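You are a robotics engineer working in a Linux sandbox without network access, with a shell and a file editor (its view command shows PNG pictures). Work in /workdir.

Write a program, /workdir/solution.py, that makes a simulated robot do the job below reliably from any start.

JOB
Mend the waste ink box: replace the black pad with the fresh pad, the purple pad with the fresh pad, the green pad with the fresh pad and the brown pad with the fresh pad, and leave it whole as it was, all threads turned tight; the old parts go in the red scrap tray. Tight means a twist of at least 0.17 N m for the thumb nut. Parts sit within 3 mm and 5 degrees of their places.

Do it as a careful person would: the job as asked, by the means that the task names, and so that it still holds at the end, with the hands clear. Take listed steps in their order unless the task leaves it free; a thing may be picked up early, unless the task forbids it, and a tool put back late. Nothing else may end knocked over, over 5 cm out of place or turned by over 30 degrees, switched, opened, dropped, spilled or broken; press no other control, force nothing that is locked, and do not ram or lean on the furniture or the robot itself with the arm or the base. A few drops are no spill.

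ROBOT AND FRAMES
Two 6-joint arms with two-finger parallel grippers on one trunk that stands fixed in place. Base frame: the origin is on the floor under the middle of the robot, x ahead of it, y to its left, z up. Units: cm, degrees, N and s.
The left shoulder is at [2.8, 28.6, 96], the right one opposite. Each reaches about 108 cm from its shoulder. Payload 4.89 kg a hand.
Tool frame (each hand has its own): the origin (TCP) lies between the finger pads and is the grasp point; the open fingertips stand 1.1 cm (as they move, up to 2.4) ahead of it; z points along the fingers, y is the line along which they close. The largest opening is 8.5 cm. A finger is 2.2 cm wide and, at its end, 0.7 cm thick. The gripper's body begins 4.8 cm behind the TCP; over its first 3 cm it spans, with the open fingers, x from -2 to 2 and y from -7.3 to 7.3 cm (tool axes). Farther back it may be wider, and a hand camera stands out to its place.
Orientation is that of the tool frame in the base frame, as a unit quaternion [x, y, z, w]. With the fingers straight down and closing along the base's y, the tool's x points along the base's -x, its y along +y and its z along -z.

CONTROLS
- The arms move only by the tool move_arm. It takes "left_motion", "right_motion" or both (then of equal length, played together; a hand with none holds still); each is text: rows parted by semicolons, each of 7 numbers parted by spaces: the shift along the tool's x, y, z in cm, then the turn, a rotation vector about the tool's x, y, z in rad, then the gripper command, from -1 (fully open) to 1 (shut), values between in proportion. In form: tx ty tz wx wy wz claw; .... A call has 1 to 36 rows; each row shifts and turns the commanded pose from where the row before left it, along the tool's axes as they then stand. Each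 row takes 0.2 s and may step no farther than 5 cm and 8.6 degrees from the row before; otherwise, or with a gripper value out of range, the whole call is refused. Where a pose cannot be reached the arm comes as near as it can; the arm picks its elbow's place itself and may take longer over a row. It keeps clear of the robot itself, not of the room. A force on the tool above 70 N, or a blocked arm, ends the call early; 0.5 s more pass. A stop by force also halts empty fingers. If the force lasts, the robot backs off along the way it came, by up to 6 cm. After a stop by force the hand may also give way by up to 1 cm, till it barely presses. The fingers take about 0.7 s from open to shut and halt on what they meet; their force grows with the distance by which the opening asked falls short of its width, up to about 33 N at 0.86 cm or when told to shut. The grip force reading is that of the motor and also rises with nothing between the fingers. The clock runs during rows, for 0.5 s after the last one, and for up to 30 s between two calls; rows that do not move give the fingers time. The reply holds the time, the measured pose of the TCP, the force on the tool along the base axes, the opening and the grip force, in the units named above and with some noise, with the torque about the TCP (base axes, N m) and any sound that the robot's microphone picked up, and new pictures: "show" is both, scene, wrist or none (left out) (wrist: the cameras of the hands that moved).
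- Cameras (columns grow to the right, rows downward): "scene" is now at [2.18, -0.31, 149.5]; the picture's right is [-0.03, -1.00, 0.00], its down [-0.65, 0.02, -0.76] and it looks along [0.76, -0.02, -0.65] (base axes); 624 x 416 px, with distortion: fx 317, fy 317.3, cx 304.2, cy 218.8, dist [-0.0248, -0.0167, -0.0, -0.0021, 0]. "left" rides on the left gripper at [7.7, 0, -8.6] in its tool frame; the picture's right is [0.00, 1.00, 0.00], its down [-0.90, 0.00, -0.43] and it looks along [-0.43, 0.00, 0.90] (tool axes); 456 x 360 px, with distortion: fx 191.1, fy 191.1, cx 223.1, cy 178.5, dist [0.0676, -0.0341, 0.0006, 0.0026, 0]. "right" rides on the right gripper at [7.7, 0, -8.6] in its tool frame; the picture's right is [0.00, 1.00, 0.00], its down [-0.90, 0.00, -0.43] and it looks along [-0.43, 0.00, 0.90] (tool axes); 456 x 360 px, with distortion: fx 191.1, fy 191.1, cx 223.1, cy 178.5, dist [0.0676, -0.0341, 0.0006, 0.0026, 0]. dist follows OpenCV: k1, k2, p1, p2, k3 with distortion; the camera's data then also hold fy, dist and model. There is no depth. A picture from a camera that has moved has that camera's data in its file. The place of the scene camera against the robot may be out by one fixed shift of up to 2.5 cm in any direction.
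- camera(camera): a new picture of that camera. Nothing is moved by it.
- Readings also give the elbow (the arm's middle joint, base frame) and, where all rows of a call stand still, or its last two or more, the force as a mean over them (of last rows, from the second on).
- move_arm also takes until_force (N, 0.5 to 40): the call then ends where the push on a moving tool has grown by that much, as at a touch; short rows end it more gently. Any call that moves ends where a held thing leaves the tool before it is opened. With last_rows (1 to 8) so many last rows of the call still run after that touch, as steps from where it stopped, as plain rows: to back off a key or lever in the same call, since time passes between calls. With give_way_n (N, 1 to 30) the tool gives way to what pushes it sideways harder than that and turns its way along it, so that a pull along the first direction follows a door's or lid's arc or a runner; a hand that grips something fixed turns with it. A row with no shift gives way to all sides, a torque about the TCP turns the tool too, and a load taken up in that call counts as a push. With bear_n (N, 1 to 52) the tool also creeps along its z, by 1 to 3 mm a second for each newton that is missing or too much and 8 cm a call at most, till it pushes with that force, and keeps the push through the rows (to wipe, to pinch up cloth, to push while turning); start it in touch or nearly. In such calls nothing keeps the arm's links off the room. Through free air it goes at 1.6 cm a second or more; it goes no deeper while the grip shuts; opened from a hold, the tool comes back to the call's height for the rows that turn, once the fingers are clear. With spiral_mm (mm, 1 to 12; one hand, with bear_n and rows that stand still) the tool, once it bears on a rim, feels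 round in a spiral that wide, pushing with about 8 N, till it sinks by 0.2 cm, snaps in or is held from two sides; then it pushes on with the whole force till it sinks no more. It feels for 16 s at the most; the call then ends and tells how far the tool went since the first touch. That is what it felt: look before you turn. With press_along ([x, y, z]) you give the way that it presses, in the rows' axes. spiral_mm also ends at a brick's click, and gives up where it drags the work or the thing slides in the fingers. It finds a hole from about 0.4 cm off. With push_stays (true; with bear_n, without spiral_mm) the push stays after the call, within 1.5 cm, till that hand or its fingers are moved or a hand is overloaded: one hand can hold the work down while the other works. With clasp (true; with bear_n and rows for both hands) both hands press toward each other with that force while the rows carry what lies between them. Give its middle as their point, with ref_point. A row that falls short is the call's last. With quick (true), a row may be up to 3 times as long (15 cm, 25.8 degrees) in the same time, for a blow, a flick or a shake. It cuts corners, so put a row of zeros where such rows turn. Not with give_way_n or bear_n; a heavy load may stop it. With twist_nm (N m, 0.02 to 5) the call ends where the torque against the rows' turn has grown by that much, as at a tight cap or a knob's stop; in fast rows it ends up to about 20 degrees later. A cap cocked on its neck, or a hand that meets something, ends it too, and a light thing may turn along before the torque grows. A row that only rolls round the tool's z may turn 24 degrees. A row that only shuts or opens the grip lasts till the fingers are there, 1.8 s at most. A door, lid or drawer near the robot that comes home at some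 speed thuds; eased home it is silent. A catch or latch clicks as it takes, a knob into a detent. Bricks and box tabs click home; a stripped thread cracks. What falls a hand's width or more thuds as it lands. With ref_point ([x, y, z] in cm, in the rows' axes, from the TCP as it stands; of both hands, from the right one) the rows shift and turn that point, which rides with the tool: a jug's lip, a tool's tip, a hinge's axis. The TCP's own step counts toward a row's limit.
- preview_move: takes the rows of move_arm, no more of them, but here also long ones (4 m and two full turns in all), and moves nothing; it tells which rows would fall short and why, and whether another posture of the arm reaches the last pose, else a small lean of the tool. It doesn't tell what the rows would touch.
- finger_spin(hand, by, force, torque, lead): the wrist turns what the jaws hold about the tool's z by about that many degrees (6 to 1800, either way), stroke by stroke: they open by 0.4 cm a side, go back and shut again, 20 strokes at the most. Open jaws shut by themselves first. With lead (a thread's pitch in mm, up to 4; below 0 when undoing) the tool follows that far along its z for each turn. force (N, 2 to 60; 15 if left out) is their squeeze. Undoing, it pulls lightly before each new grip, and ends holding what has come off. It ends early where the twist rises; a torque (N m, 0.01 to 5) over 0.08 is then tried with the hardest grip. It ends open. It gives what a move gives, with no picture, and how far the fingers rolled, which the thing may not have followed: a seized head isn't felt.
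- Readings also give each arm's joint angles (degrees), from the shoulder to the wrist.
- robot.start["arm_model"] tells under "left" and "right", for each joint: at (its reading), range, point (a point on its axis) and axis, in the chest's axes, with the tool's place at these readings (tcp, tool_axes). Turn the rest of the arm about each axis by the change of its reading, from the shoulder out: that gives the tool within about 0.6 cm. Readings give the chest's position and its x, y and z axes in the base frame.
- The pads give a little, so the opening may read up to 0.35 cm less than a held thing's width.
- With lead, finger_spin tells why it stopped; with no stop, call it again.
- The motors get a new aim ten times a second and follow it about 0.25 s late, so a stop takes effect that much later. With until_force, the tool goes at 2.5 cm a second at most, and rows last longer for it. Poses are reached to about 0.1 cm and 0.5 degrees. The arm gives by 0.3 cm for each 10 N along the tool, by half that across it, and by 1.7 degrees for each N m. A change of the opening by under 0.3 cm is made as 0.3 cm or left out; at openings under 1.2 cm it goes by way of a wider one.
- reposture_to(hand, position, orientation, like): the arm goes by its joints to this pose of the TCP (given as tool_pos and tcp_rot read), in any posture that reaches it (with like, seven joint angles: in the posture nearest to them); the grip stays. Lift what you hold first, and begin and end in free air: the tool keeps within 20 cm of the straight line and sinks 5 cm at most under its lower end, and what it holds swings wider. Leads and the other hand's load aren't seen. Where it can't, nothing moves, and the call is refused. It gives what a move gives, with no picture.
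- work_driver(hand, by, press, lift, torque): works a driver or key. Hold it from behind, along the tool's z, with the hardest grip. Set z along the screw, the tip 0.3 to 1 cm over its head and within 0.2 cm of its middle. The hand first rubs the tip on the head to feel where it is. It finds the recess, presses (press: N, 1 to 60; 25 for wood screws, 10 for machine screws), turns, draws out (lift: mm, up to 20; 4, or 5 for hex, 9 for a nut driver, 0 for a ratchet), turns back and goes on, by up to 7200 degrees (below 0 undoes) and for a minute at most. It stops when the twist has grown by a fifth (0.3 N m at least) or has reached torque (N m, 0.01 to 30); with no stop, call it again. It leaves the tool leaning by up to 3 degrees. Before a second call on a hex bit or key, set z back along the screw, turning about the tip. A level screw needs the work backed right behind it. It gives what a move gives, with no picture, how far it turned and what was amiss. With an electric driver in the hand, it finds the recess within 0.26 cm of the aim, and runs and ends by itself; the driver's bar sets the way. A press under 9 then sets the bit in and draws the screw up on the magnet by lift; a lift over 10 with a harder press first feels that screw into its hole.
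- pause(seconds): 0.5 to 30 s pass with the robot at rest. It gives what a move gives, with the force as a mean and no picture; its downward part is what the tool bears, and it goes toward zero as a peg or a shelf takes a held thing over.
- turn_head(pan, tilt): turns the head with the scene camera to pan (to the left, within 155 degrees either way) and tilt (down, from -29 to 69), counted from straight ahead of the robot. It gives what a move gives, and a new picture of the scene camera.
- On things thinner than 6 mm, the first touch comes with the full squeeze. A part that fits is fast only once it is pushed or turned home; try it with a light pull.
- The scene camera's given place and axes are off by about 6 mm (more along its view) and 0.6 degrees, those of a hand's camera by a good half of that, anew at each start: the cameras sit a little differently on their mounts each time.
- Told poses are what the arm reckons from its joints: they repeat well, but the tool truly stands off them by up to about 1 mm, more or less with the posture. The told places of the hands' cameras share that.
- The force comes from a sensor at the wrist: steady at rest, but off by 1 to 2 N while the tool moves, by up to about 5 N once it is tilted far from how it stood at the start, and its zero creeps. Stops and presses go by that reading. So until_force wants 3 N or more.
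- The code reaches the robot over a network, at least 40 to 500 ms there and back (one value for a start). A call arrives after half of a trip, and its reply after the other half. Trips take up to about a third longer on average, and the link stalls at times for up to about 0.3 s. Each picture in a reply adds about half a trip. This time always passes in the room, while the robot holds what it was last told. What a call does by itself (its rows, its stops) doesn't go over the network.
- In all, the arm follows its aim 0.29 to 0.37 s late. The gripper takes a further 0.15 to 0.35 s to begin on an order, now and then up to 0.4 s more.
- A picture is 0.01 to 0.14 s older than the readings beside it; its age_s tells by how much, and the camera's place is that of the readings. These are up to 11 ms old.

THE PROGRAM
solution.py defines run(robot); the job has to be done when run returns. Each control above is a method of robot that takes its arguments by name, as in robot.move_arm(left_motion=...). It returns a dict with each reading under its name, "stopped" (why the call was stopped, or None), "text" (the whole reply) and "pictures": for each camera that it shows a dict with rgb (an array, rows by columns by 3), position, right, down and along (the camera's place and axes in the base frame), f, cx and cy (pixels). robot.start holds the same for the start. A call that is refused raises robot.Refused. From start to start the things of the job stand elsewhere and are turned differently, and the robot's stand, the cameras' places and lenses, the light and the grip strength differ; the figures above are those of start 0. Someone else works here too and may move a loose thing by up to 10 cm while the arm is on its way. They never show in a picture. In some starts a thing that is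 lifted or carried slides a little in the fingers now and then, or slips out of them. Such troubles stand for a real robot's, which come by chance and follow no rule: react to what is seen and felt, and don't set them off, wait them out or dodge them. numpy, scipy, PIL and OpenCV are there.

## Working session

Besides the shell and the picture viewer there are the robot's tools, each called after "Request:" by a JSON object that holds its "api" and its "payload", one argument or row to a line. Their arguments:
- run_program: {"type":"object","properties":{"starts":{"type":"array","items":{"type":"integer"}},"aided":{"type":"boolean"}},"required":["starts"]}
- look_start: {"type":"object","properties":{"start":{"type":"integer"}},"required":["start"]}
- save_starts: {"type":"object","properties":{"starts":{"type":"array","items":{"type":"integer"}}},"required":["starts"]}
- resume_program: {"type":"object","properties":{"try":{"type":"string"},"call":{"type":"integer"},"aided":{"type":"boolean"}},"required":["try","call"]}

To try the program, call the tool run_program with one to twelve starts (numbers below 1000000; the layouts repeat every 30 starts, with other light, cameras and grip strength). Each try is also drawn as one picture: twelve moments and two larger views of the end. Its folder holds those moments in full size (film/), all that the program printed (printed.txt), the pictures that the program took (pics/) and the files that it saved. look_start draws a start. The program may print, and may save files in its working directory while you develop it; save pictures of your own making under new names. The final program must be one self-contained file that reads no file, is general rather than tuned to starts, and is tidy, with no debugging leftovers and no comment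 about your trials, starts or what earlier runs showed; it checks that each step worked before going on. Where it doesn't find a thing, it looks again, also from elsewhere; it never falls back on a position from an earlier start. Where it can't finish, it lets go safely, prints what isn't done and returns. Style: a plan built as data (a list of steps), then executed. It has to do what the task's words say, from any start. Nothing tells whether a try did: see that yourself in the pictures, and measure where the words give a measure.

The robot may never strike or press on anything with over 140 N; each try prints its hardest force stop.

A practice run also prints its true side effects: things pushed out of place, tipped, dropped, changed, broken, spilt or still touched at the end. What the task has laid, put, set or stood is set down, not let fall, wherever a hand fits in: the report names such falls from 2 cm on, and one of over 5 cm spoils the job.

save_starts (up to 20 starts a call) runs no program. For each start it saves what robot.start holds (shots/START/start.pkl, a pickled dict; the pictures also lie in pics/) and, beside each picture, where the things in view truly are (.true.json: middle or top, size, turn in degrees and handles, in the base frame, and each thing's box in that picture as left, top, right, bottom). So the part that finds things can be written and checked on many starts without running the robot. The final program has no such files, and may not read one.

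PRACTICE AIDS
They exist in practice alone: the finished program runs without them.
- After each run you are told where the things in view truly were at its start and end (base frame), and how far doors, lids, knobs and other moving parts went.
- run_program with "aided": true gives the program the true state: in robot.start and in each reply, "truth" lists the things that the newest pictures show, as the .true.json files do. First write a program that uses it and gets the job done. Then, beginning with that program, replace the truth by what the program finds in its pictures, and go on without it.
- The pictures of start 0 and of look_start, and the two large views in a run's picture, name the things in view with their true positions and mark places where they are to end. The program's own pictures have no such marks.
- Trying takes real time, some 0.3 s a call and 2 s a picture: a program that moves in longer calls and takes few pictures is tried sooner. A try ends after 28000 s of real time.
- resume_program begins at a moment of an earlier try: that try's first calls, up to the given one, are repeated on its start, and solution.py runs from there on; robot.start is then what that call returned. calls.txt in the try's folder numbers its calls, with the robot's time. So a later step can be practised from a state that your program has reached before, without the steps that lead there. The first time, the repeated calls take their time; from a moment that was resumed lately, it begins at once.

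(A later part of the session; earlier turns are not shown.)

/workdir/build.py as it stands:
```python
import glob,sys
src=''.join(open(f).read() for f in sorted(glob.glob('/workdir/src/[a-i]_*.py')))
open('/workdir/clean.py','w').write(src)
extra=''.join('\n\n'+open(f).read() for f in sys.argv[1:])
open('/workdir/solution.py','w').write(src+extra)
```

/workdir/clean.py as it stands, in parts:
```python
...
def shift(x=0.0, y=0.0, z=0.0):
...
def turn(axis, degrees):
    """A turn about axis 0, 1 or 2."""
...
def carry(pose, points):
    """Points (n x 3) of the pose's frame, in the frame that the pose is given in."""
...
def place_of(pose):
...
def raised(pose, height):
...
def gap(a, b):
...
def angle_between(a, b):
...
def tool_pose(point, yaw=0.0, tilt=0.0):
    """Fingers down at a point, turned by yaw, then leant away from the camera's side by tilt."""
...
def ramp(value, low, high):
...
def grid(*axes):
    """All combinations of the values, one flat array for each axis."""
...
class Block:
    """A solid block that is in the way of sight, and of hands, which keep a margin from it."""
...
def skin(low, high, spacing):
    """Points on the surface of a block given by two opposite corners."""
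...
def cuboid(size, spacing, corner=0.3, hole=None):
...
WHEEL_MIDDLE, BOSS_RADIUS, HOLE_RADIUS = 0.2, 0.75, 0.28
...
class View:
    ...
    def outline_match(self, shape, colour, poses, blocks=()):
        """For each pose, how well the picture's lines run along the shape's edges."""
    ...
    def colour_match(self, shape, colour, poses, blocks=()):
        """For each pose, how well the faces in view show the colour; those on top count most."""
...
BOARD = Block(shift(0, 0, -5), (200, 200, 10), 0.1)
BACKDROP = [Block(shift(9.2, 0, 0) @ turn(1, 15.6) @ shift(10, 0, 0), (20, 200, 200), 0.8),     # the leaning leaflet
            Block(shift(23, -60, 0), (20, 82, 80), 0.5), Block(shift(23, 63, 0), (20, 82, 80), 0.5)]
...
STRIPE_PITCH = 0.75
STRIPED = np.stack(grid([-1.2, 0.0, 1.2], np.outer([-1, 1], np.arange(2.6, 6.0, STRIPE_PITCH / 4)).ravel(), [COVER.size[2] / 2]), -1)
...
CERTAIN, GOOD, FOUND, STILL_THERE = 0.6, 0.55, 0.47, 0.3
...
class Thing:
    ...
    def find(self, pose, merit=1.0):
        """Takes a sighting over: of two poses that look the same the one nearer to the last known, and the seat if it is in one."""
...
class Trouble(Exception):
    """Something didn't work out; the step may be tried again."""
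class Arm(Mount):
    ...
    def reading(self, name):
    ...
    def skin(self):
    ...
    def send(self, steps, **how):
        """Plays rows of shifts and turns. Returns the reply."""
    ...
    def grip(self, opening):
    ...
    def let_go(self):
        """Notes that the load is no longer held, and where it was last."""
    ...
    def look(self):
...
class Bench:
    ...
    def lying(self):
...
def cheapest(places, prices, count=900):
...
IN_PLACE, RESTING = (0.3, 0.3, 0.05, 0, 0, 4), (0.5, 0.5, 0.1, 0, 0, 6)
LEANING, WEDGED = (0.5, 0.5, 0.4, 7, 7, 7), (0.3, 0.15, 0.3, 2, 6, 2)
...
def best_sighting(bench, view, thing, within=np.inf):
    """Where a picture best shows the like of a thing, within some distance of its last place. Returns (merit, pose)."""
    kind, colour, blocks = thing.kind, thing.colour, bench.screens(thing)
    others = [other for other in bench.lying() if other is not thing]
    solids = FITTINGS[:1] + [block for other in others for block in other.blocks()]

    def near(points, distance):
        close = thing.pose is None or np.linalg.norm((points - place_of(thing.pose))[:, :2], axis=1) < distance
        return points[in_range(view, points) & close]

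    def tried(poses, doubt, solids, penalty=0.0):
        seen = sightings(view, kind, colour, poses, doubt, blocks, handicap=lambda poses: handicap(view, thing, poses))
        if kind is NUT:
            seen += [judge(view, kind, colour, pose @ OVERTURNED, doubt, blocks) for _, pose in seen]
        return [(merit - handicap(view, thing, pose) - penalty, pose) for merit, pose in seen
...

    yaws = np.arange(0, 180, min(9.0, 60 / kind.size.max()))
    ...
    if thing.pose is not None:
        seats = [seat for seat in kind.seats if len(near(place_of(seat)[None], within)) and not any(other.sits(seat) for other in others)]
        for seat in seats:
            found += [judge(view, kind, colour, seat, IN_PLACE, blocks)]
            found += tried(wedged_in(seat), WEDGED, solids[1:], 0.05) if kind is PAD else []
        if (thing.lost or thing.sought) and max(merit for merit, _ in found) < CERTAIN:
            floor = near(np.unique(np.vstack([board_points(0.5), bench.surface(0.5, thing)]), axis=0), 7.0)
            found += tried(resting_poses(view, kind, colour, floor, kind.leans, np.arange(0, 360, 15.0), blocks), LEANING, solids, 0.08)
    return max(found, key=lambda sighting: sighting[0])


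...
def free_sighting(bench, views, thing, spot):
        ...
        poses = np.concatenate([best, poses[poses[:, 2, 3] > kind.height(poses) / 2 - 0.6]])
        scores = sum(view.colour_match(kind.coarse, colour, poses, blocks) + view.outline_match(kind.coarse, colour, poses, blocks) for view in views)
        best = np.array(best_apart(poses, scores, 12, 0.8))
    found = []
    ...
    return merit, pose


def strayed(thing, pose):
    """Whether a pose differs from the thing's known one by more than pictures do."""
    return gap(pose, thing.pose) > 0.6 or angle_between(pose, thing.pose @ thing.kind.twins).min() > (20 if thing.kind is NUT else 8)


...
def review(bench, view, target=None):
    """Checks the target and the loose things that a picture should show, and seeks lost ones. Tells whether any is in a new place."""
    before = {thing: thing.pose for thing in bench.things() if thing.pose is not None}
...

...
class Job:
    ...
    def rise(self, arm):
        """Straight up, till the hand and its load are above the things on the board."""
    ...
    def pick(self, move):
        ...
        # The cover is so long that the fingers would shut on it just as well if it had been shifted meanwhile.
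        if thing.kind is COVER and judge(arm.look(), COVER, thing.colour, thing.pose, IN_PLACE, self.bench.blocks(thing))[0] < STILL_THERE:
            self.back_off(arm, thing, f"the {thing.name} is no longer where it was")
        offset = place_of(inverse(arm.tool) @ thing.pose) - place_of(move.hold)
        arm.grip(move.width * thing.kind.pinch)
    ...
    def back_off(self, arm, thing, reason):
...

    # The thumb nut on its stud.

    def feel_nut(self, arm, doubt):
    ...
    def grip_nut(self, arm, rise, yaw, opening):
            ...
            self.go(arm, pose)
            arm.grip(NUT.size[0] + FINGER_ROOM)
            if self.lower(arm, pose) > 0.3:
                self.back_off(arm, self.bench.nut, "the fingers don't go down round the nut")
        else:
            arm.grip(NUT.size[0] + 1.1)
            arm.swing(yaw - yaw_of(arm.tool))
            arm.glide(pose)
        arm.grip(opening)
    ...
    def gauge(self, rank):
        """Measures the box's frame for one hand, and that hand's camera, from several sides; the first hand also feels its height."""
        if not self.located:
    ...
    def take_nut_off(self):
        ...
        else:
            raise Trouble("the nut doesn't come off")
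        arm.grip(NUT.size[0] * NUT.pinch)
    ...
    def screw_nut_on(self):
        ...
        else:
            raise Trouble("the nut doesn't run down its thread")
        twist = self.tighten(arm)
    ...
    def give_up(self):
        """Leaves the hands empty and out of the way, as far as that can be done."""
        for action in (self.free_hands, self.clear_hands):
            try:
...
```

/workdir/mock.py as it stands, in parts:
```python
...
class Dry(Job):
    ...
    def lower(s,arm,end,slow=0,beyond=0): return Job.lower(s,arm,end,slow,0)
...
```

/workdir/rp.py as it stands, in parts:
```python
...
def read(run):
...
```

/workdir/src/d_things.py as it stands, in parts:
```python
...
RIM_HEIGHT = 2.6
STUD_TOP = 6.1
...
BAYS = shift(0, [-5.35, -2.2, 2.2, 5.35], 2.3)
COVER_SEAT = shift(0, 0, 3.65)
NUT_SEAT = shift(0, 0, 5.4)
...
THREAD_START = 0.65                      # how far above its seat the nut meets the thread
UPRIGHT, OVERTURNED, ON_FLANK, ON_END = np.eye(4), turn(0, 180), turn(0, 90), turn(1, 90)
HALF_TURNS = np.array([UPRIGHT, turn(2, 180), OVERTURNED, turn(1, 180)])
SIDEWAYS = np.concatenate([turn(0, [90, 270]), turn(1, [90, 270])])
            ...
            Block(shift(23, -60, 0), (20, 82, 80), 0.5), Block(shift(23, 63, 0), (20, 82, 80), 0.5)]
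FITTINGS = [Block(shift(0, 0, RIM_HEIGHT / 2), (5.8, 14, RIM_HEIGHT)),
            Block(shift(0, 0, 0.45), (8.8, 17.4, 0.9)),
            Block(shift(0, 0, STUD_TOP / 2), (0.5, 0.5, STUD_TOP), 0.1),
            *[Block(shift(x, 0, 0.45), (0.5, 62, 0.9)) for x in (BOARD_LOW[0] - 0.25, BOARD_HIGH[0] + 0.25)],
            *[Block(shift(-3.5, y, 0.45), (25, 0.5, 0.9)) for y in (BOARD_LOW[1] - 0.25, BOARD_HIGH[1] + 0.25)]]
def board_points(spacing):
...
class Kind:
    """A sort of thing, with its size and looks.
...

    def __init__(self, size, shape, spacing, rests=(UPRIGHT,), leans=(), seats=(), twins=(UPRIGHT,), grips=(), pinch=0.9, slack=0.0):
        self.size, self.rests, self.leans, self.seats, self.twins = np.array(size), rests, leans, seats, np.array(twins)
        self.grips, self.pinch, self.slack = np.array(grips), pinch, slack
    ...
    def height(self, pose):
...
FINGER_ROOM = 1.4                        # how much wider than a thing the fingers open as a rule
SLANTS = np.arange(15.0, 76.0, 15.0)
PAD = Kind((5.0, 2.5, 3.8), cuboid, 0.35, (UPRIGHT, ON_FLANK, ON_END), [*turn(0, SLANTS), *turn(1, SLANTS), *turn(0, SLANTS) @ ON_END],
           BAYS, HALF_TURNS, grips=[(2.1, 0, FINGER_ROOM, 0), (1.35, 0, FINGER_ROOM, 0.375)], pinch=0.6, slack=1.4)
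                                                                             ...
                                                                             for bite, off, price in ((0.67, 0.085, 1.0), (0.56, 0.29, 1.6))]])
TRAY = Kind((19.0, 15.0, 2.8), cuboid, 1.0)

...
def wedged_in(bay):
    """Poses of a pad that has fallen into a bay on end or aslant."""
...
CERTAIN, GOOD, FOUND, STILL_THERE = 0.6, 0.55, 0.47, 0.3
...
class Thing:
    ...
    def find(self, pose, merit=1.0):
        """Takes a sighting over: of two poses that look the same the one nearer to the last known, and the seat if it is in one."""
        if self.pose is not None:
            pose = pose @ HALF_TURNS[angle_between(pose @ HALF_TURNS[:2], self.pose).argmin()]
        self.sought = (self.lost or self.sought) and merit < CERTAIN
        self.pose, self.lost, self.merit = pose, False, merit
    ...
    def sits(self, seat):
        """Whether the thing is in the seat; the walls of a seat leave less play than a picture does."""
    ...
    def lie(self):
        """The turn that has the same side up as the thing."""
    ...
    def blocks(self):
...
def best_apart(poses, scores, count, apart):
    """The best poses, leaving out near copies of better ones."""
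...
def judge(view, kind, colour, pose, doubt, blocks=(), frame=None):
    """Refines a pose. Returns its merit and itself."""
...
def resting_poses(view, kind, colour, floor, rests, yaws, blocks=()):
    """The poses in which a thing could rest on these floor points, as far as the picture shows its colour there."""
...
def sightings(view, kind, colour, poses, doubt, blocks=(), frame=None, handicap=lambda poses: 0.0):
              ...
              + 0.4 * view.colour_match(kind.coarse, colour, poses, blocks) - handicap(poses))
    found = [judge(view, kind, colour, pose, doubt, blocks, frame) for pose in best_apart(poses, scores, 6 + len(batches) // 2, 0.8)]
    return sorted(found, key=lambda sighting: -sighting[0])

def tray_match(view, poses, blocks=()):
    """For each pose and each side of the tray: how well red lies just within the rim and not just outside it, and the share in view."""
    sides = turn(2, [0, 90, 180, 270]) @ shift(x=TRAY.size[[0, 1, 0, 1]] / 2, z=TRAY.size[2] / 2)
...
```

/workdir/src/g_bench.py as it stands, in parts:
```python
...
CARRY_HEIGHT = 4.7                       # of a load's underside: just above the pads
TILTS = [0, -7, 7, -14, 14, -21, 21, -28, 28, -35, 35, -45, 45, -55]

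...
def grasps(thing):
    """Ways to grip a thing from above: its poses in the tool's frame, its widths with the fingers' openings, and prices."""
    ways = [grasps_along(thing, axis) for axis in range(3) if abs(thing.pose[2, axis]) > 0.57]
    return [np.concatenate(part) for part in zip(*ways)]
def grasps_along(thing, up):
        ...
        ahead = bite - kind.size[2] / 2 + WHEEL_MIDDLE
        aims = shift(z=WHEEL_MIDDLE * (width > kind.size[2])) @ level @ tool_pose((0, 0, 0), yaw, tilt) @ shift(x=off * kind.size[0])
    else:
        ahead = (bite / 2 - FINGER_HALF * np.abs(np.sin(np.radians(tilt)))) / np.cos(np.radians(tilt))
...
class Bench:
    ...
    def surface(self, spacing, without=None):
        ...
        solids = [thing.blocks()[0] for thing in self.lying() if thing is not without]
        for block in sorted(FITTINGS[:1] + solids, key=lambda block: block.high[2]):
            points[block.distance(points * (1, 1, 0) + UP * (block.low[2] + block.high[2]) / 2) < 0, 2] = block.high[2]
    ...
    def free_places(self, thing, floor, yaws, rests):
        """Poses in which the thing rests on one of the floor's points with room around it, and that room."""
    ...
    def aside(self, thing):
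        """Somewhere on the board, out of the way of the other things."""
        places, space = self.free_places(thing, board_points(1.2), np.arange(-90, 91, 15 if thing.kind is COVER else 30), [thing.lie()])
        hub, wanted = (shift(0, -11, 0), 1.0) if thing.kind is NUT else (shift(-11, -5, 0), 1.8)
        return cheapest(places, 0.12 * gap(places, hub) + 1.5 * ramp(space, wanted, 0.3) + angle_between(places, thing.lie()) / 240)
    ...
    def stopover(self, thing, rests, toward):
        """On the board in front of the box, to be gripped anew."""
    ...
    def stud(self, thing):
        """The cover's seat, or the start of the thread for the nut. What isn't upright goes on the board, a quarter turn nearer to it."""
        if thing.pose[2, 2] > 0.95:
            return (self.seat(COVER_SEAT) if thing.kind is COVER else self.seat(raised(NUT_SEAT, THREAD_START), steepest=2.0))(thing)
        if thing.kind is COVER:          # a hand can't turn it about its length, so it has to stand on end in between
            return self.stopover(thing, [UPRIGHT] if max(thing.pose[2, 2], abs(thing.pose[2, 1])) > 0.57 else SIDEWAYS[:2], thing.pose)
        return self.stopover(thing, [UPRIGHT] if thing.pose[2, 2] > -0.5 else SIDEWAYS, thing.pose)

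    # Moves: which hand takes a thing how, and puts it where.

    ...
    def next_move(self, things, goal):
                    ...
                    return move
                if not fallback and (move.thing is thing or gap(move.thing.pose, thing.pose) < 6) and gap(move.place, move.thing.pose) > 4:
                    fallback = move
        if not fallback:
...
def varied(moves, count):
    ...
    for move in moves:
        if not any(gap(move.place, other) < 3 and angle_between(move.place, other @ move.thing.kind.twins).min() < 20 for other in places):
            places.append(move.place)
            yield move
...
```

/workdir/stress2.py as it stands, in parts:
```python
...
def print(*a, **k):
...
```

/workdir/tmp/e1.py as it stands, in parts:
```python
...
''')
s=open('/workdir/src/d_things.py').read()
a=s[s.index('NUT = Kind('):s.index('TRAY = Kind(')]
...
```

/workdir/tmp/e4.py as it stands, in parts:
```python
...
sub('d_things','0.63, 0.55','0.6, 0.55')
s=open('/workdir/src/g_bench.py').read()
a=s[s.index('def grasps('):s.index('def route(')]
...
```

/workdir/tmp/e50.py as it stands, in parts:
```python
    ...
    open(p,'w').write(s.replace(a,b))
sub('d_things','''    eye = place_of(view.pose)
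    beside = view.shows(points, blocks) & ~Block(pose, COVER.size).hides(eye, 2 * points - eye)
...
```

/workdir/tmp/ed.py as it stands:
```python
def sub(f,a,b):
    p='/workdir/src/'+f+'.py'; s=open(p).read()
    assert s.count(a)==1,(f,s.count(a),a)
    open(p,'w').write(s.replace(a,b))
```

```bash
cd /workdir; export OMP_NUM_THREADS=1 OPENBLAS_NUM_THREADS=1; cat tmp/ed.py - > tmp/e51.py <<'E'
# the box's foot is a place to rest on, too
sub('d_things','''FITTINGS = [Block(shift(0, 0, RIM_HEIGHT / 2), (5.8, 14, RIM_HEIGHT)),
            Block(shift(0, 0, 0.45), (8.8, 17.4, 0.9)),
            Block(shift(0, 0, STUD_TOP / 2), (0.5, 0.5, STUD_TOP), 0.1),
''','''BOX = Block(shift(0, 0, RIM_HEIGHT / 2), (5.8, 14, RIM_HEIGHT))
CRADLE = Block(shift(0, 0, 0.45), (8.8, 17.4, 0.9))
FITTINGS = [BOX, CRADLE, Block(shift(0, 0, STUD_TOP / 2), (0.5, 0.5, STUD_TOP), 0.1),            # the stud, and the board's lip
''')
sub('g_bench','sorted(FITTINGS[:1] + solids, key','sorted([BOX, CRADLE, *solids], key')
sub('g_watch','solids = FITTINGS[:1] + [block for other in others for block in other.blocks()]','solids = [BOX, *[block for other in others for block in other.blocks()]]')
sub('d_things','''        """Takes a sighting over: of two poses that look the same the one nearer to the last known, and the seat if it is in one."""
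        if self.pose is not None:
            pose = pose @ HALF_TURNS[angle_between(pose @ HALF_TURNS[:2], self.pose).argmin()]
''','''        """Takes a sighting over, with its ends the way round that they last were; or the seat, if the thing is in one."""
        if self.pose is not None and pose[:3, 1] @ self.pose[:3, 1] < 0:
            pose = pose @ turn(2, 180)
''')
# never leave the fingers shut on the nut
sub('h_job','''            arm.grip(NUT.size[0] + FINGER_ROOM)
            self.back_off(arm, self.bench.nut, "the nut isn't between the fingers")
''','''            arm.grip(NUT.size[0] + FINGER_ROOM)
            self.back_off(arm, self.bench.nut, "the nut isn't between the fingers")

    def leave_nut(self, arm):
        arm.grip(NUT.size[0] + FINGER_ROOM)
        self.rise(arm)
''')
sub('h_job','''        arm.grip(NUT.size[0] + FINGER_ROOM)
        self.rise(arm)
        return max(twists)''','''        self.leave_nut(arm)
        return max(twists)''')
sub('h_job','''            raise Trouble("the nut doesn't come off")''','''            self.leave_nut(arm)
            raise Trouble("the nut doesn't come off")''')
sub('h_job','''            raise Trouble("the nut doesn't run down its thread")''','''            self.leave_nut(arm)
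            raise Trouble("the nut doesn't run down its thread")''')
sub('h_job','''    # The thumb nut on its stud.
''','''    def unload_in_place(self):
        """Lowers whatever a hand still holds onto what is under it, and opens the fingers of both hands."""
        for arm in self.arms:
            if arm.load:
                lowest = carry(arm.tool, arm.skin())[:, 2].min()
                self.lower(arm, raised(arm.tool, -lowest), slow=lowest)
                arm.let_go()
            arm.grip(arm.reading("width") + FINGER_ROOM)

    # The thumb nut on its stud.
''')
sub('h_job','(self.free_hands, self.clear_hands)','(self.free_hands, self.unload_in_place, self.clear_hands)')
# long lines
sub('d_things','''    def __init__(self, size, shape, spacing, rests=(UPRIGHT,), leans=(), seats=(), twins=(UPRIGHT,), grips=(), pinch=0.9, slack=0.0):''',
'''    def __init__(self, size, shape, spacing, rests=(UPRIGHT,), leans=(), seats=(), twins=(UPRIGHT,),
                 grips=(), pinch=0.9, slack=0.0):''')
s=open('/workdir/src/d_things.py').read()
a=s.index('PAD = Kind('); b=s.index('TRAY = Kind(')
sub('d_things',s[a:b],'''PAD = Kind((5.0, 2.5, 3.8), cuboid, 0.35, rests=(UPRIGHT, ON_FLANK, ON_END), twins=HALF_TURNS, pinch=0.6, slack=1.4,
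           leans=[*turn(0, SLANTS), *turn(1, SLANTS), *turn(0, SLANTS) @ ON_END], seats=BAYS,
           grips=[(2.1, 0, FINGER_ROOM, 0), (1.35, 0, FINGER_ROOM, 0.375)])
COVER = Kind((5.8, 14.0, 2.1), lambda size, spacing: cuboid(size, spacing, 0.5, hole=0.36), 0.5, slack=0.9,
             leans=[*turn(0, [8, 16, 24]), *turn(1, [10, 20, 30, 40])], seats=[COVER_SEAT],
             grips=[(1.7, 0, FINGER_ROOM, 0),
                    *[(bite, off, spare, price + 4 * abs(off))
                      for off in (0, -0.3, 0.3) for bite, spare, price in ((1.0, FINGER_ROOM, 3), (0.55, 0.6, 6))]])
NUT = Kind((2.4, 2.4, 1.4), thumb_nut, 0.3, rests=(UPRIGHT, ON_FLANK), twins=turn(2, np.arange(0, 360, 30)), pinch=0.75, slack=0.4,
           leans=turn(0, SLANTS), seats=[*raised(NUT_SEAT, np.array([0.0, THREAD_START, 1.4])), NUT_SEAT @ OVERTURNED],
           grips=[(1.13, 0, FINGER_ROOM, 0), (0.83, 0, FINGER_ROOM, 0.4),
                  *[(bite, side * off, FINGER_ROOM, price)
                    for side in (-1, 1) for bite, off, price in ((0.67, 0.085, 1.0), (0.56, 0.29, 1.6))]])
'''.replace('''twins=turn(2, np.arange(0, 360, 30)), pinch=0.75, slack=0.4,
           leans=turn(0, SLANTS), seats=''','''twins=turn(2, np.arange(0, 360, 30)), pinch=0.75, slack=0.4,
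           leans=turn(0, SLANTS), seats='''))
sub('d_things','''    found = [judge(view, kind, colour, pose, doubt, blocks, frame) for pose in best_apart(poses, scores, 6 + len(batches) // 2, 0.8)]
    return sorted(found, key=lambda sighting: -sighting[0])''','''    likeliest = best_apart(poses, scores, 6 + len(batches) // 2, 0.8)
    return sorted((judge(view, kind, colour, pose, doubt, blocks, frame) for pose in likeliest), key=lambda sighting: -sighting[0])''')
sub('d_things','''"""For each pose and each side of the tray: how well red lies just within the rim and not just outside it, and the share in view."""''','''"""For each pose and side of the tray: how well red lies just within the rim and not outside it, and the share in view."""''')
sub('g_bench','''        aims = shift(z=WHEEL_MIDDLE * (width > kind.size[2])) @ level @ tool_pose((0, 0, 0), yaw, tilt) @ shift(x=off * kind.size[0])
''','''        middles = shift(z=WHEEL_MIDDLE * (width > kind.size[2]))
        aims = middles @ level @ tool_pose((0, 0, 0), yaw, tilt) @ shift(x=off * kind.size[0])
''')
sub('g_bench','''        places, space = self.free_places(thing, board_points(1.2), np.arange(-90, 91, 15 if thing.kind is COVER else 30), [thing.lie()])
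''','''        yaws = np.arange(-90, 91, 15 if thing.kind is COVER else 30)
        places, space = self.free_places(thing, board_points(1.2), yaws, [thing.lie()])
''')
s=open('/workdir/src/g_bench.py').read()
a=s.index('''        """The cover's seat, or the start'''); b=s.index('    # Moves: which hand')
sub('g_bench',s[a:b],'''        """The cover's seat, or the start of the nut's thread. What isn't upright goes on the board, a quarter turn nearer to it."""
        _, end_up, top_up = thing.pose[2, :3]
        if thing.kind is NUT:
            if top_up > 0.95:
                return self.seat(raised(NUT_SEAT, THREAD_START), steepest=2.0)(thing)
            return self.stopover(thing, [UPRIGHT] if top_up > -0.5 else SIDEWAYS, thing.pose)
        if top_up > 0.95:
            return self.seat(COVER_SEAT)(thing)
        # A hand can't turn the cover about its length, so it has to stand on end in between.
        return self.stopover(thing, [UPRIGHT] if max(top_up, abs(end_up)) > UPPERMOST else SIDEWAYS[:2], thing.pose)

''')
sub('g_bench','''if abs(thing.pose[2, axis]) > 0.57]''','''if abs(thing.pose[2, axis]) > UPPERMOST]''')
sub('g_bench','''TILTS = [''','''UPPERMOST = 0.57                         # one of a thing's axes always rises at least so steeply
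TILTS = [''')
sub('g_bench','''                if not fallback and (move.thing is thing or gap(move.thing.pose, thing.pose) < 6) and gap(move.place, move.thing.pose) > 4:
''','''                if not fallback and gap(move.thing.pose, thing.pose) < 6 and gap(move.place, move.thing.pose) > 4:
''')
sub('g_bench','''        if not any(gap(move.place, other) < 3 and angle_between(move.place, other @ move.thing.kind.twins).min() < 20 for other in places):
''','''        twins = move.place @ move.thing.kind.twins
        if not any(gap(move.place, other) < 3 and angle_between(twins, other).min() < 20 for other in places):
''')
sub('g_watch','''        seats = [seat for seat in kind.seats if len(near(place_of(seat)[None], within)) and not any(other.sits(seat) for other in others)]
        for seat in seats:
            found += [judge(view, kind, colour, seat, IN_PLACE, blocks)]
            found += tried(wedged_in(seat), WEDGED, solids[1:], 0.05) if kind is PAD else []
''','''        for seat in kind.seats:
            if len(near(place_of(seat)[None], within)) and not any(other.sits(seat) for other in others):
                found += [judge(view, kind, colour, seat, IN_PLACE, blocks)]
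                found += tried(wedged_in(seat), WEDGED, solids[1:], 0.05) if kind is PAD else []
''')
sub('g_watch','''            found += tried(resting_poses(view, kind, colour, floor, kind.leans, np.arange(0, 360, 15.0), blocks), LEANING, solids, 0.08)
''','''            leaning = resting_poses(view, kind, colour, floor, kind.leans, np.arange(0, 360, 15.0), blocks)
            found += tried(leaning, LEANING, solids, 0.08)
''')
sub('g_watch','''        scores = sum(view.colour_match(kind.coarse, colour, poses, blocks) + view.outline_match(kind.coarse, colour, poses, blocks) for view in views)
''','''        scores = sum(match(kind.coarse, colour, poses, blocks) for view in views for match in (view.colour_match, view.outline_match))
'''.replace('''blocks) for view in views for match''','''blocks)
                     for view in views for match'''))
sub('g_watch','''    return gap(pose, thing.pose) > 0.6 or angle_between(pose, thing.pose @ thing.kind.twins).min() > (20 if thing.kind is NUT else 8)
''','''    turned = angle_between(pose, thing.pose @ thing.kind.twins).min()
    return gap(pose, thing.pose) > 0.6 or turned > (20 if thing.kind is NUT else 8)
''')
sub('g_watch','''"""Checks the target and the loose things that a picture should show, and seeks lost ones. Tells whether any is in a new place."""''','''"""Checks the target and the loose things that a picture should show, and seeks lost ones. Tells whether any has moved."""''')
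sub('h_job','''        if thing.kind is COVER and judge(arm.look(), COVER, thing.colour, thing.pose, IN_PLACE, self.bench.blocks(thing))[0] < STILL_THERE:
            self.back_off(arm, thing, f"the {thing.name} is no longer where it was")
''','''        if thing.kind is COVER:
            merit, _ = judge(arm.look(), COVER, thing.colour, thing.pose, IN_PLACE, self.bench.blocks(thing))
            if merit < STILL_THERE:
                self.back_off(arm, thing, f"the {thing.name} is no longer where it was")
''')
sub('h_job','''"""Measures the box's frame for one hand, and that hand's camera, from several sides; the first hand also feels its height."""''','''"""Measures the box's frame for one hand, and that hand's camera, from several sides; the first also feels its height."""''')
E
python3 tmp/e51.py && python3 build.py && awk 'length>130 {print FILENAME":"FNR": "length": "$0}' src/*.py; python3 mock.py "[2,16]" | cut -c1-220; python3 mock2.py "[0,1,2]" 1 | cut -c1-200; python3 mock3.py "[8,16]" 1
```

```text
src/c_vision.py:84: 131:             shade = max(1.0, 0.42 * np.percentile(self.rgb, 95) / self.grey.mean())     # a board in shadow is no measure for black
src/c_vision.py:150: 132:         """How well the picture bears a pose out, from 0 to 1: edges in all directions, above all on top, and the colour by them."""
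src/d_things.py:70: 131: NUT = Kind((2.4, 2.4, 1.4), thumb_nut, 0.3, rests=(UPRIGHT, ON_FLANK), twins=turn(2, np.arange(0, 360, 30)), pinch=0.75, slack=0.4,
src/d_things.py:78: 133: STRIPED = np.stack(grid([-1.2, 0.0, 1.2], np.outer([-1, 1], np.arange(2.6, 6.0, STRIPE_PITCH / 4)).ravel(), [COVER.size[2] / 2]), -1)
src/d_things.py:224: 131:     return sorted((judge(view, kind, colour, pose, doubt, blocks, frame) for pose in likeliest), key=lambda sighting: -sighting[0])
src/f_arm.py:79: 131:             stopped = self.send(np.hstack([place_of(steps), Rotation.from_matrix(steps[:, :3, :3]).as_rotvec()]), **how)["stopped"]
src/g_bench.py:71: 131:             legs = [leg for leg, before in zip(legs, [start, *corners]) if gap(before, leg[-1]) > 0.3 or len(leg) > 1] or legs[-1:]
src/g_bench.py:95: 132:         return [BOARD, *BACKDROP, *FITTINGS, *[block for thing in self.lying() if thing is not without for block in thing.blocks()]]
src/g_bench.py:136: 132:         return cheapest(places, 0.12 * gap(places, hub) + 1.5 * ramp(space, wanted, 0.3) + angle_between(places, thing.lie()) / 240)
src/g_bench.py:159: 132:         """The cover's seat, or the start of the nut's thread. What isn't upright goes on the board, a quarter turn nearer to it."""
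src/g_watch.py:85: 132:         poses[:, :3, :3] = poses[:, :3, :3] @ Rotation.from_rotvec(dice.normal(0, spread ** 1.3 * 1.5, (len(poses), 3))).as_matrix()
src/h_job.py:104: 131:             if merit > FOUND and (thing.lost or thing.leans() or (strayed(thing, pose) and (thing.misses or merit > thing.merit))):
src/h_job.py:154: 131:         """Carries the load to the move's place, or to another of its goal if things have changed; sets it down and looks at it."""
2 [87  2] 14s cpu 394s sim L:yel(-7,-9)0 L:blu(-6,15)7 L:bla(-10,-20)14 L:whi(0,5)0 L:pur(-6,-20)14 L:whi(0,2)7 R:gre(3,-20)7 L:whi(0,-2)7 R:bro(-1,-20)7 L*whi(-10,-2)0 L:whi(0,-5)14 L:blu(0,0)7 L:yel(0,0)0
16 [ 87 -13] 13s cpu 360s sim R:yel(-7,-9)0 R:blu(-11,1)0 R:bla(-10,-20)0 R:whi(0,5)0 R:pur(-6,-20)0 R:whi(0,2)0 R:gre(-3,-20)0 R:whi(0,-2)21 R:bro(1,-20)0 L*whi(-10,14)0 R:whi(0,-5)0 R:blu(0,0)0 R:yel(0,0)0
0 [87 -3] lean [7. 6.] 1s cpu R:yel(-10,4)14 R:yel(0,0)0
1 [ 82 -13] inv [-7. 17.] 2s cpu R:yel(-12,8)35 R:yel(-12,4)45 R:yel(0,0)0
2 [87  2] flank [-2. 19.] 2s cpu L*yel(-10,6)0 L:yel(-10,4)45 L:yel(0,0)0
8 [82 -3] inv [-9.  6.] 5s cpu R:blu(-10,-2)45 R:blu(-10,-0)45 R:blu(0,0)0 True
16 [ 87 -13] edge [-5. 15.] 5s cpu R:blu(-10,8)45 R:blu(-10,4)45 R:blu(0,0)0 True
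```

```bash
cd /workdir; export OMP_NUM_THREADS=1 OPENBLAS_NUM_THREADS=1; cat tmp/ed.py - > tmp/e52.py <<'E'
sub('d_things','''        """Takes a sighting over, with its ends the way round that they last were; or the seat, if the thing is in one."""
        if self.pose is not None and pose[:3, 1] @ self.pose[:3, 1] < 0:
            pose = pose @ turn(2, 180)
''','''        """Takes a sighting over: of the poses that look the same the one most like the last, and the seat if it is in one."""
        if self.pose is not None:
            alike = np.concatenate([pose @ half_turn @ self.kind.twins for half_turn in HALF_TURNS[:2]])
            pose = alike[(alike[:, :3, :3] * self.pose[:3, :3] * self.kind.size).sum((1, 2)).argmax()]
''')
sub('c_vision','''            shade = max(1.0, 0.42 * np.percentile(self.rgb, 95) / self.grey.mean())     # a board in shadow is no measure for black
''','''            # A board in shadow is no measure for black.
            shade = max(1.0, 0.42 * np.percentile(self.rgb, 95) / self.grey.mean())
''')
sub('c_vision','''"""How well the picture bears a pose out, from 0 to 1: edges in all directions, above all on top, and the colour by them."""''','''"""How well the picture bears a pose out, from 0 to 1: edges in all directions, above all on top, and the colour."""''')
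sub('d_things','''twins=turn(2, np.arange(0, 360, 30)), pinch=0.75, slack=0.4,
           leans=turn(0, SLANTS), seats=[*raised(NUT_SEAT, np.array([0.0, THREAD_START, 1.4])), NUT_SEAT @ OVERTURNED],
''','''twins=turn(2, np.arange(0, 360, 30)), pinch=0.75,
           leans=turn(0, SLANTS), seats=[*raised(NUT_SEAT, [0.0, THREAD_START, 1.4]), NUT_SEAT @ OVERTURNED], slack=0.4,
''')
sub('d_things','''STRIPED = np.stack(grid([-1.2, 0.0, 1.2], np.outer([-1, 1], np.arange(2.6, 6.0, STRIPE_PITCH / 4)).ravel(), [COVER.size[2] / 2]), -1)''',
'''STRIPED = np.stack(grid([-1.2, 0.0, 1.2], np.outer([-1, 1], np.arange(2.6, 6.0, STRIPE_PITCH / 4)), [COVER.size[2] / 2]), -1)''')
sub('d_things','''    return sorted((judge(view, kind, colour, pose, doubt, blocks, frame) for pose in likeliest), key=lambda sighting: -sighting[0])''',
'''    found = [judge(view, kind, colour, pose, doubt, blocks, frame) for pose in likeliest]
    return sorted(found, key=lambda sighting: -sighting[0])''')
sub('f_arm','''            stopped = self.send(np.hstack([place_of(steps), Rotation.from_matrix(steps[:, :3, :3]).as_rotvec()]), **how)["stopped"]
''','''            rows = np.hstack([place_of(steps), Rotation.from_matrix(steps[:, :3, :3]).as_rotvec()])
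            stopped = self.send(rows, **how)["stopped"]
''')
sub('g_bench','''            legs = [leg for leg, before in zip(legs, [start, *corners]) if gap(before, leg[-1]) > 0.3 or len(leg) > 1] or legs[-1:]
            return np.concatenate([np.concatenate([leg, leg[-1:]]) for leg in legs])[:-1]
''','''            needed = [leg for leg, before in zip(legs, [start, *corners]) if gap(before, leg[-1]) > 0.3 or len(leg) > 1]
            return np.concatenate([np.concatenate([leg, leg[-1:]]) for leg in needed or legs[-1:]])[:-1]
''')
sub('g_bench','''        return [BOARD, *BACKDROP, *FITTINGS, *[block for thing in self.lying() if thing is not without for block in thing.blocks()]]
''','''        loose = [block for thing in self.lying() if thing is not without for block in thing.blocks()]
        return [BOARD, *BACKDROP, *FITTINGS, *loose]
''')
sub('g_bench','''        return cheapest(places, 0.12 * gap(places, hub) + 1.5 * ramp(space, wanted, 0.3) + angle_between(places, thing.lie()) / 240)
''','''        turned = angle_between(places, thing.lie())
        return cheapest(places, 0.12 * gap(places, hub) + 1.5 * ramp(space, wanted, 0.3) + turned / 240)
''')
sub('g_bench','''"""The cover's seat, or the start of the nut's thread. What isn't upright goes on the board, a quarter turn nearer to it."""''','''"""The cover's seat, or the start of the nut's thread. What isn't upright first goes on the board, a quarter turn on."""''')
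sub('g_watch','''        poses[:, :3, :3] = poses[:, :3, :3] @ Rotation.from_rotvec(dice.normal(0, spread ** 1.3 * 1.5, (len(poses), 3))).as_matrix()
''','''        turns = Rotation.from_rotvec(dice.normal(0, spread ** 1.3 * 1.5, (len(poses), 3)))
        poses[:, :3, :3] = poses[:, :3, :3] @ turns.as_matrix()
''')
sub('h_job','''            if merit > FOUND and (thing.lost or thing.leans() or (strayed(thing, pose) and (thing.misses or merit > thing.merit))):
''','''            better = thing.misses or merit > thing.merit
            if merit > FOUND and (thing.lost or thing.leans() or (better and strayed(thing, pose))):
''')
sub('h_job','''"""Carries the load to the move's place, or to another of its goal if things have changed; sets it down and looks at it."""''','''"""Carries the load to the move's place, or another of its goal if things have changed; sets it down and looks at it."""''')
E
python3 tmp/e52.py && python3 build.py stress.py spy.py && awk 'length>130 {print FILENAME":"FNR": "length": "$0}' src/*.py; python3 mock.py "[2]" | cut -c1-220; python3 -c "
from clean import *
print(STRIPED.shape, np.array(NUT.seats)[:,2,3])
t=Thing('c',COVER,'blue',shift(-5,0,1)); t.find(shift(-8,0,1)@turn(0,180)); print(t.pose.round(1))
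t=Thing('c',PAD,'white',shift(-5,0,1)@turn(0,180)); t.find(shift(-8,0,1)@turn(2,170)); print(t.pose.round(1))
"; cat stress.py
```

```text
2 [87  2] 13s cpu 394s sim L:yel(-7,-9)0 L:blu(-6,15)7 L:bla(-10,-20)14 L:whi(0,5)0 L:pur(-6,-20)14 L:whi(0,2)7 R:gre(3,-20)7 L:whi(0,-2)7 R:bro(-1,-20)7 L*whi(-10,-2)0 L:whi(0,-5)14 L:blu(0,0)7 L:yel(0,0)0
(114, 3) [5.4  6.05 6.8  5.4 ]
[[-1. -0.  0. -8.]
 [-0.  1. -0.  0.]
 [ 0. -0. -1.  1.]
 [ 0.  0.  0.  1.]]
[[ 1.  -0.2 -0.  -8. ]
 [-0.2 -1.   0.   0. ]
 [-0.   0.  -1.   1. ]
 [ 0.   0.   0.   1. ]]
# practice only: lets loads fall on the way, and turns the nut over, to try the recovery
import zlib
CHANCE, FLIP = {'blue': 0.6, 'yellow': 0.5}, 0.4
_init, _take, _send, _off = Job.__init__, Arm.take, Arm.send, Job.take_nut_off
S = {}
def init(self, robot):
    _init(self, robot)
    S['rng'] = np.random.default_rng(zlib.crc32(np.array(robot.start['pictures']['scene']['position']).tobytes()))
    S['flip'], S['fuse'], S['calm'] = S['rng'].random() < FLIP, None, False
def take(self, thing, hold):
    _take(self, thing, hold)
    S['fuse'] = int(S['rng'].integers(3, 24)) if not S['calm'] and S['rng'].random() < CHANCE.get(thing.colour, 0.1) else None
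def send(self, steps, **how):
    if self.load and S['fuse'] is not None and not how and len(steps) > 1:
        if S['fuse'] < len(steps):
            k, S['fuse'] = max(S['fuse'], 1), None
            _send(self, steps[:k])
            claw = 1 - 2 * min(self.reading('width') + 0.9, 8.5) / WIDEST
            print('[drop %s %s @%d]' % (self.load.colour, np.round(place_of(self.tool @ self.hold)).astype(int).tolist(), self.robot.n), end=' ')
            self.robot.move_arm(**{f'{self.side}_motion': ';'.join(['0 0 0 0 0 0 %.4f' % claw] * 3)})
            return _send(self, np.zeros((1, 6)))
        S['fuse'] -= len(steps)
    return _send(self, steps, **how)
def off(self):
    _off(self)
    if S['flip']:
        S['flip'], S['calm'] = False, True
        nut = self.bench.nut
        try:
            for rests in (SIDEWAYS, [OVERTURNED]):
                self.bring([nut], lambda it: self.bench.stopover(it, rests, it.pose))
            self.bring([nut], self.bench.aside)
            print('[flipped @%d]' % self.robot.n, end=' ')
            nut.pose = nut.pose @ OVERTURNED
        finally:
            S['calm'] = False
Job.__init__, Arm.take, Arm.send = init, take, send
Job.take_nut_off = off
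PLAN[4] = PLAN[4]._replace(action=off)
```

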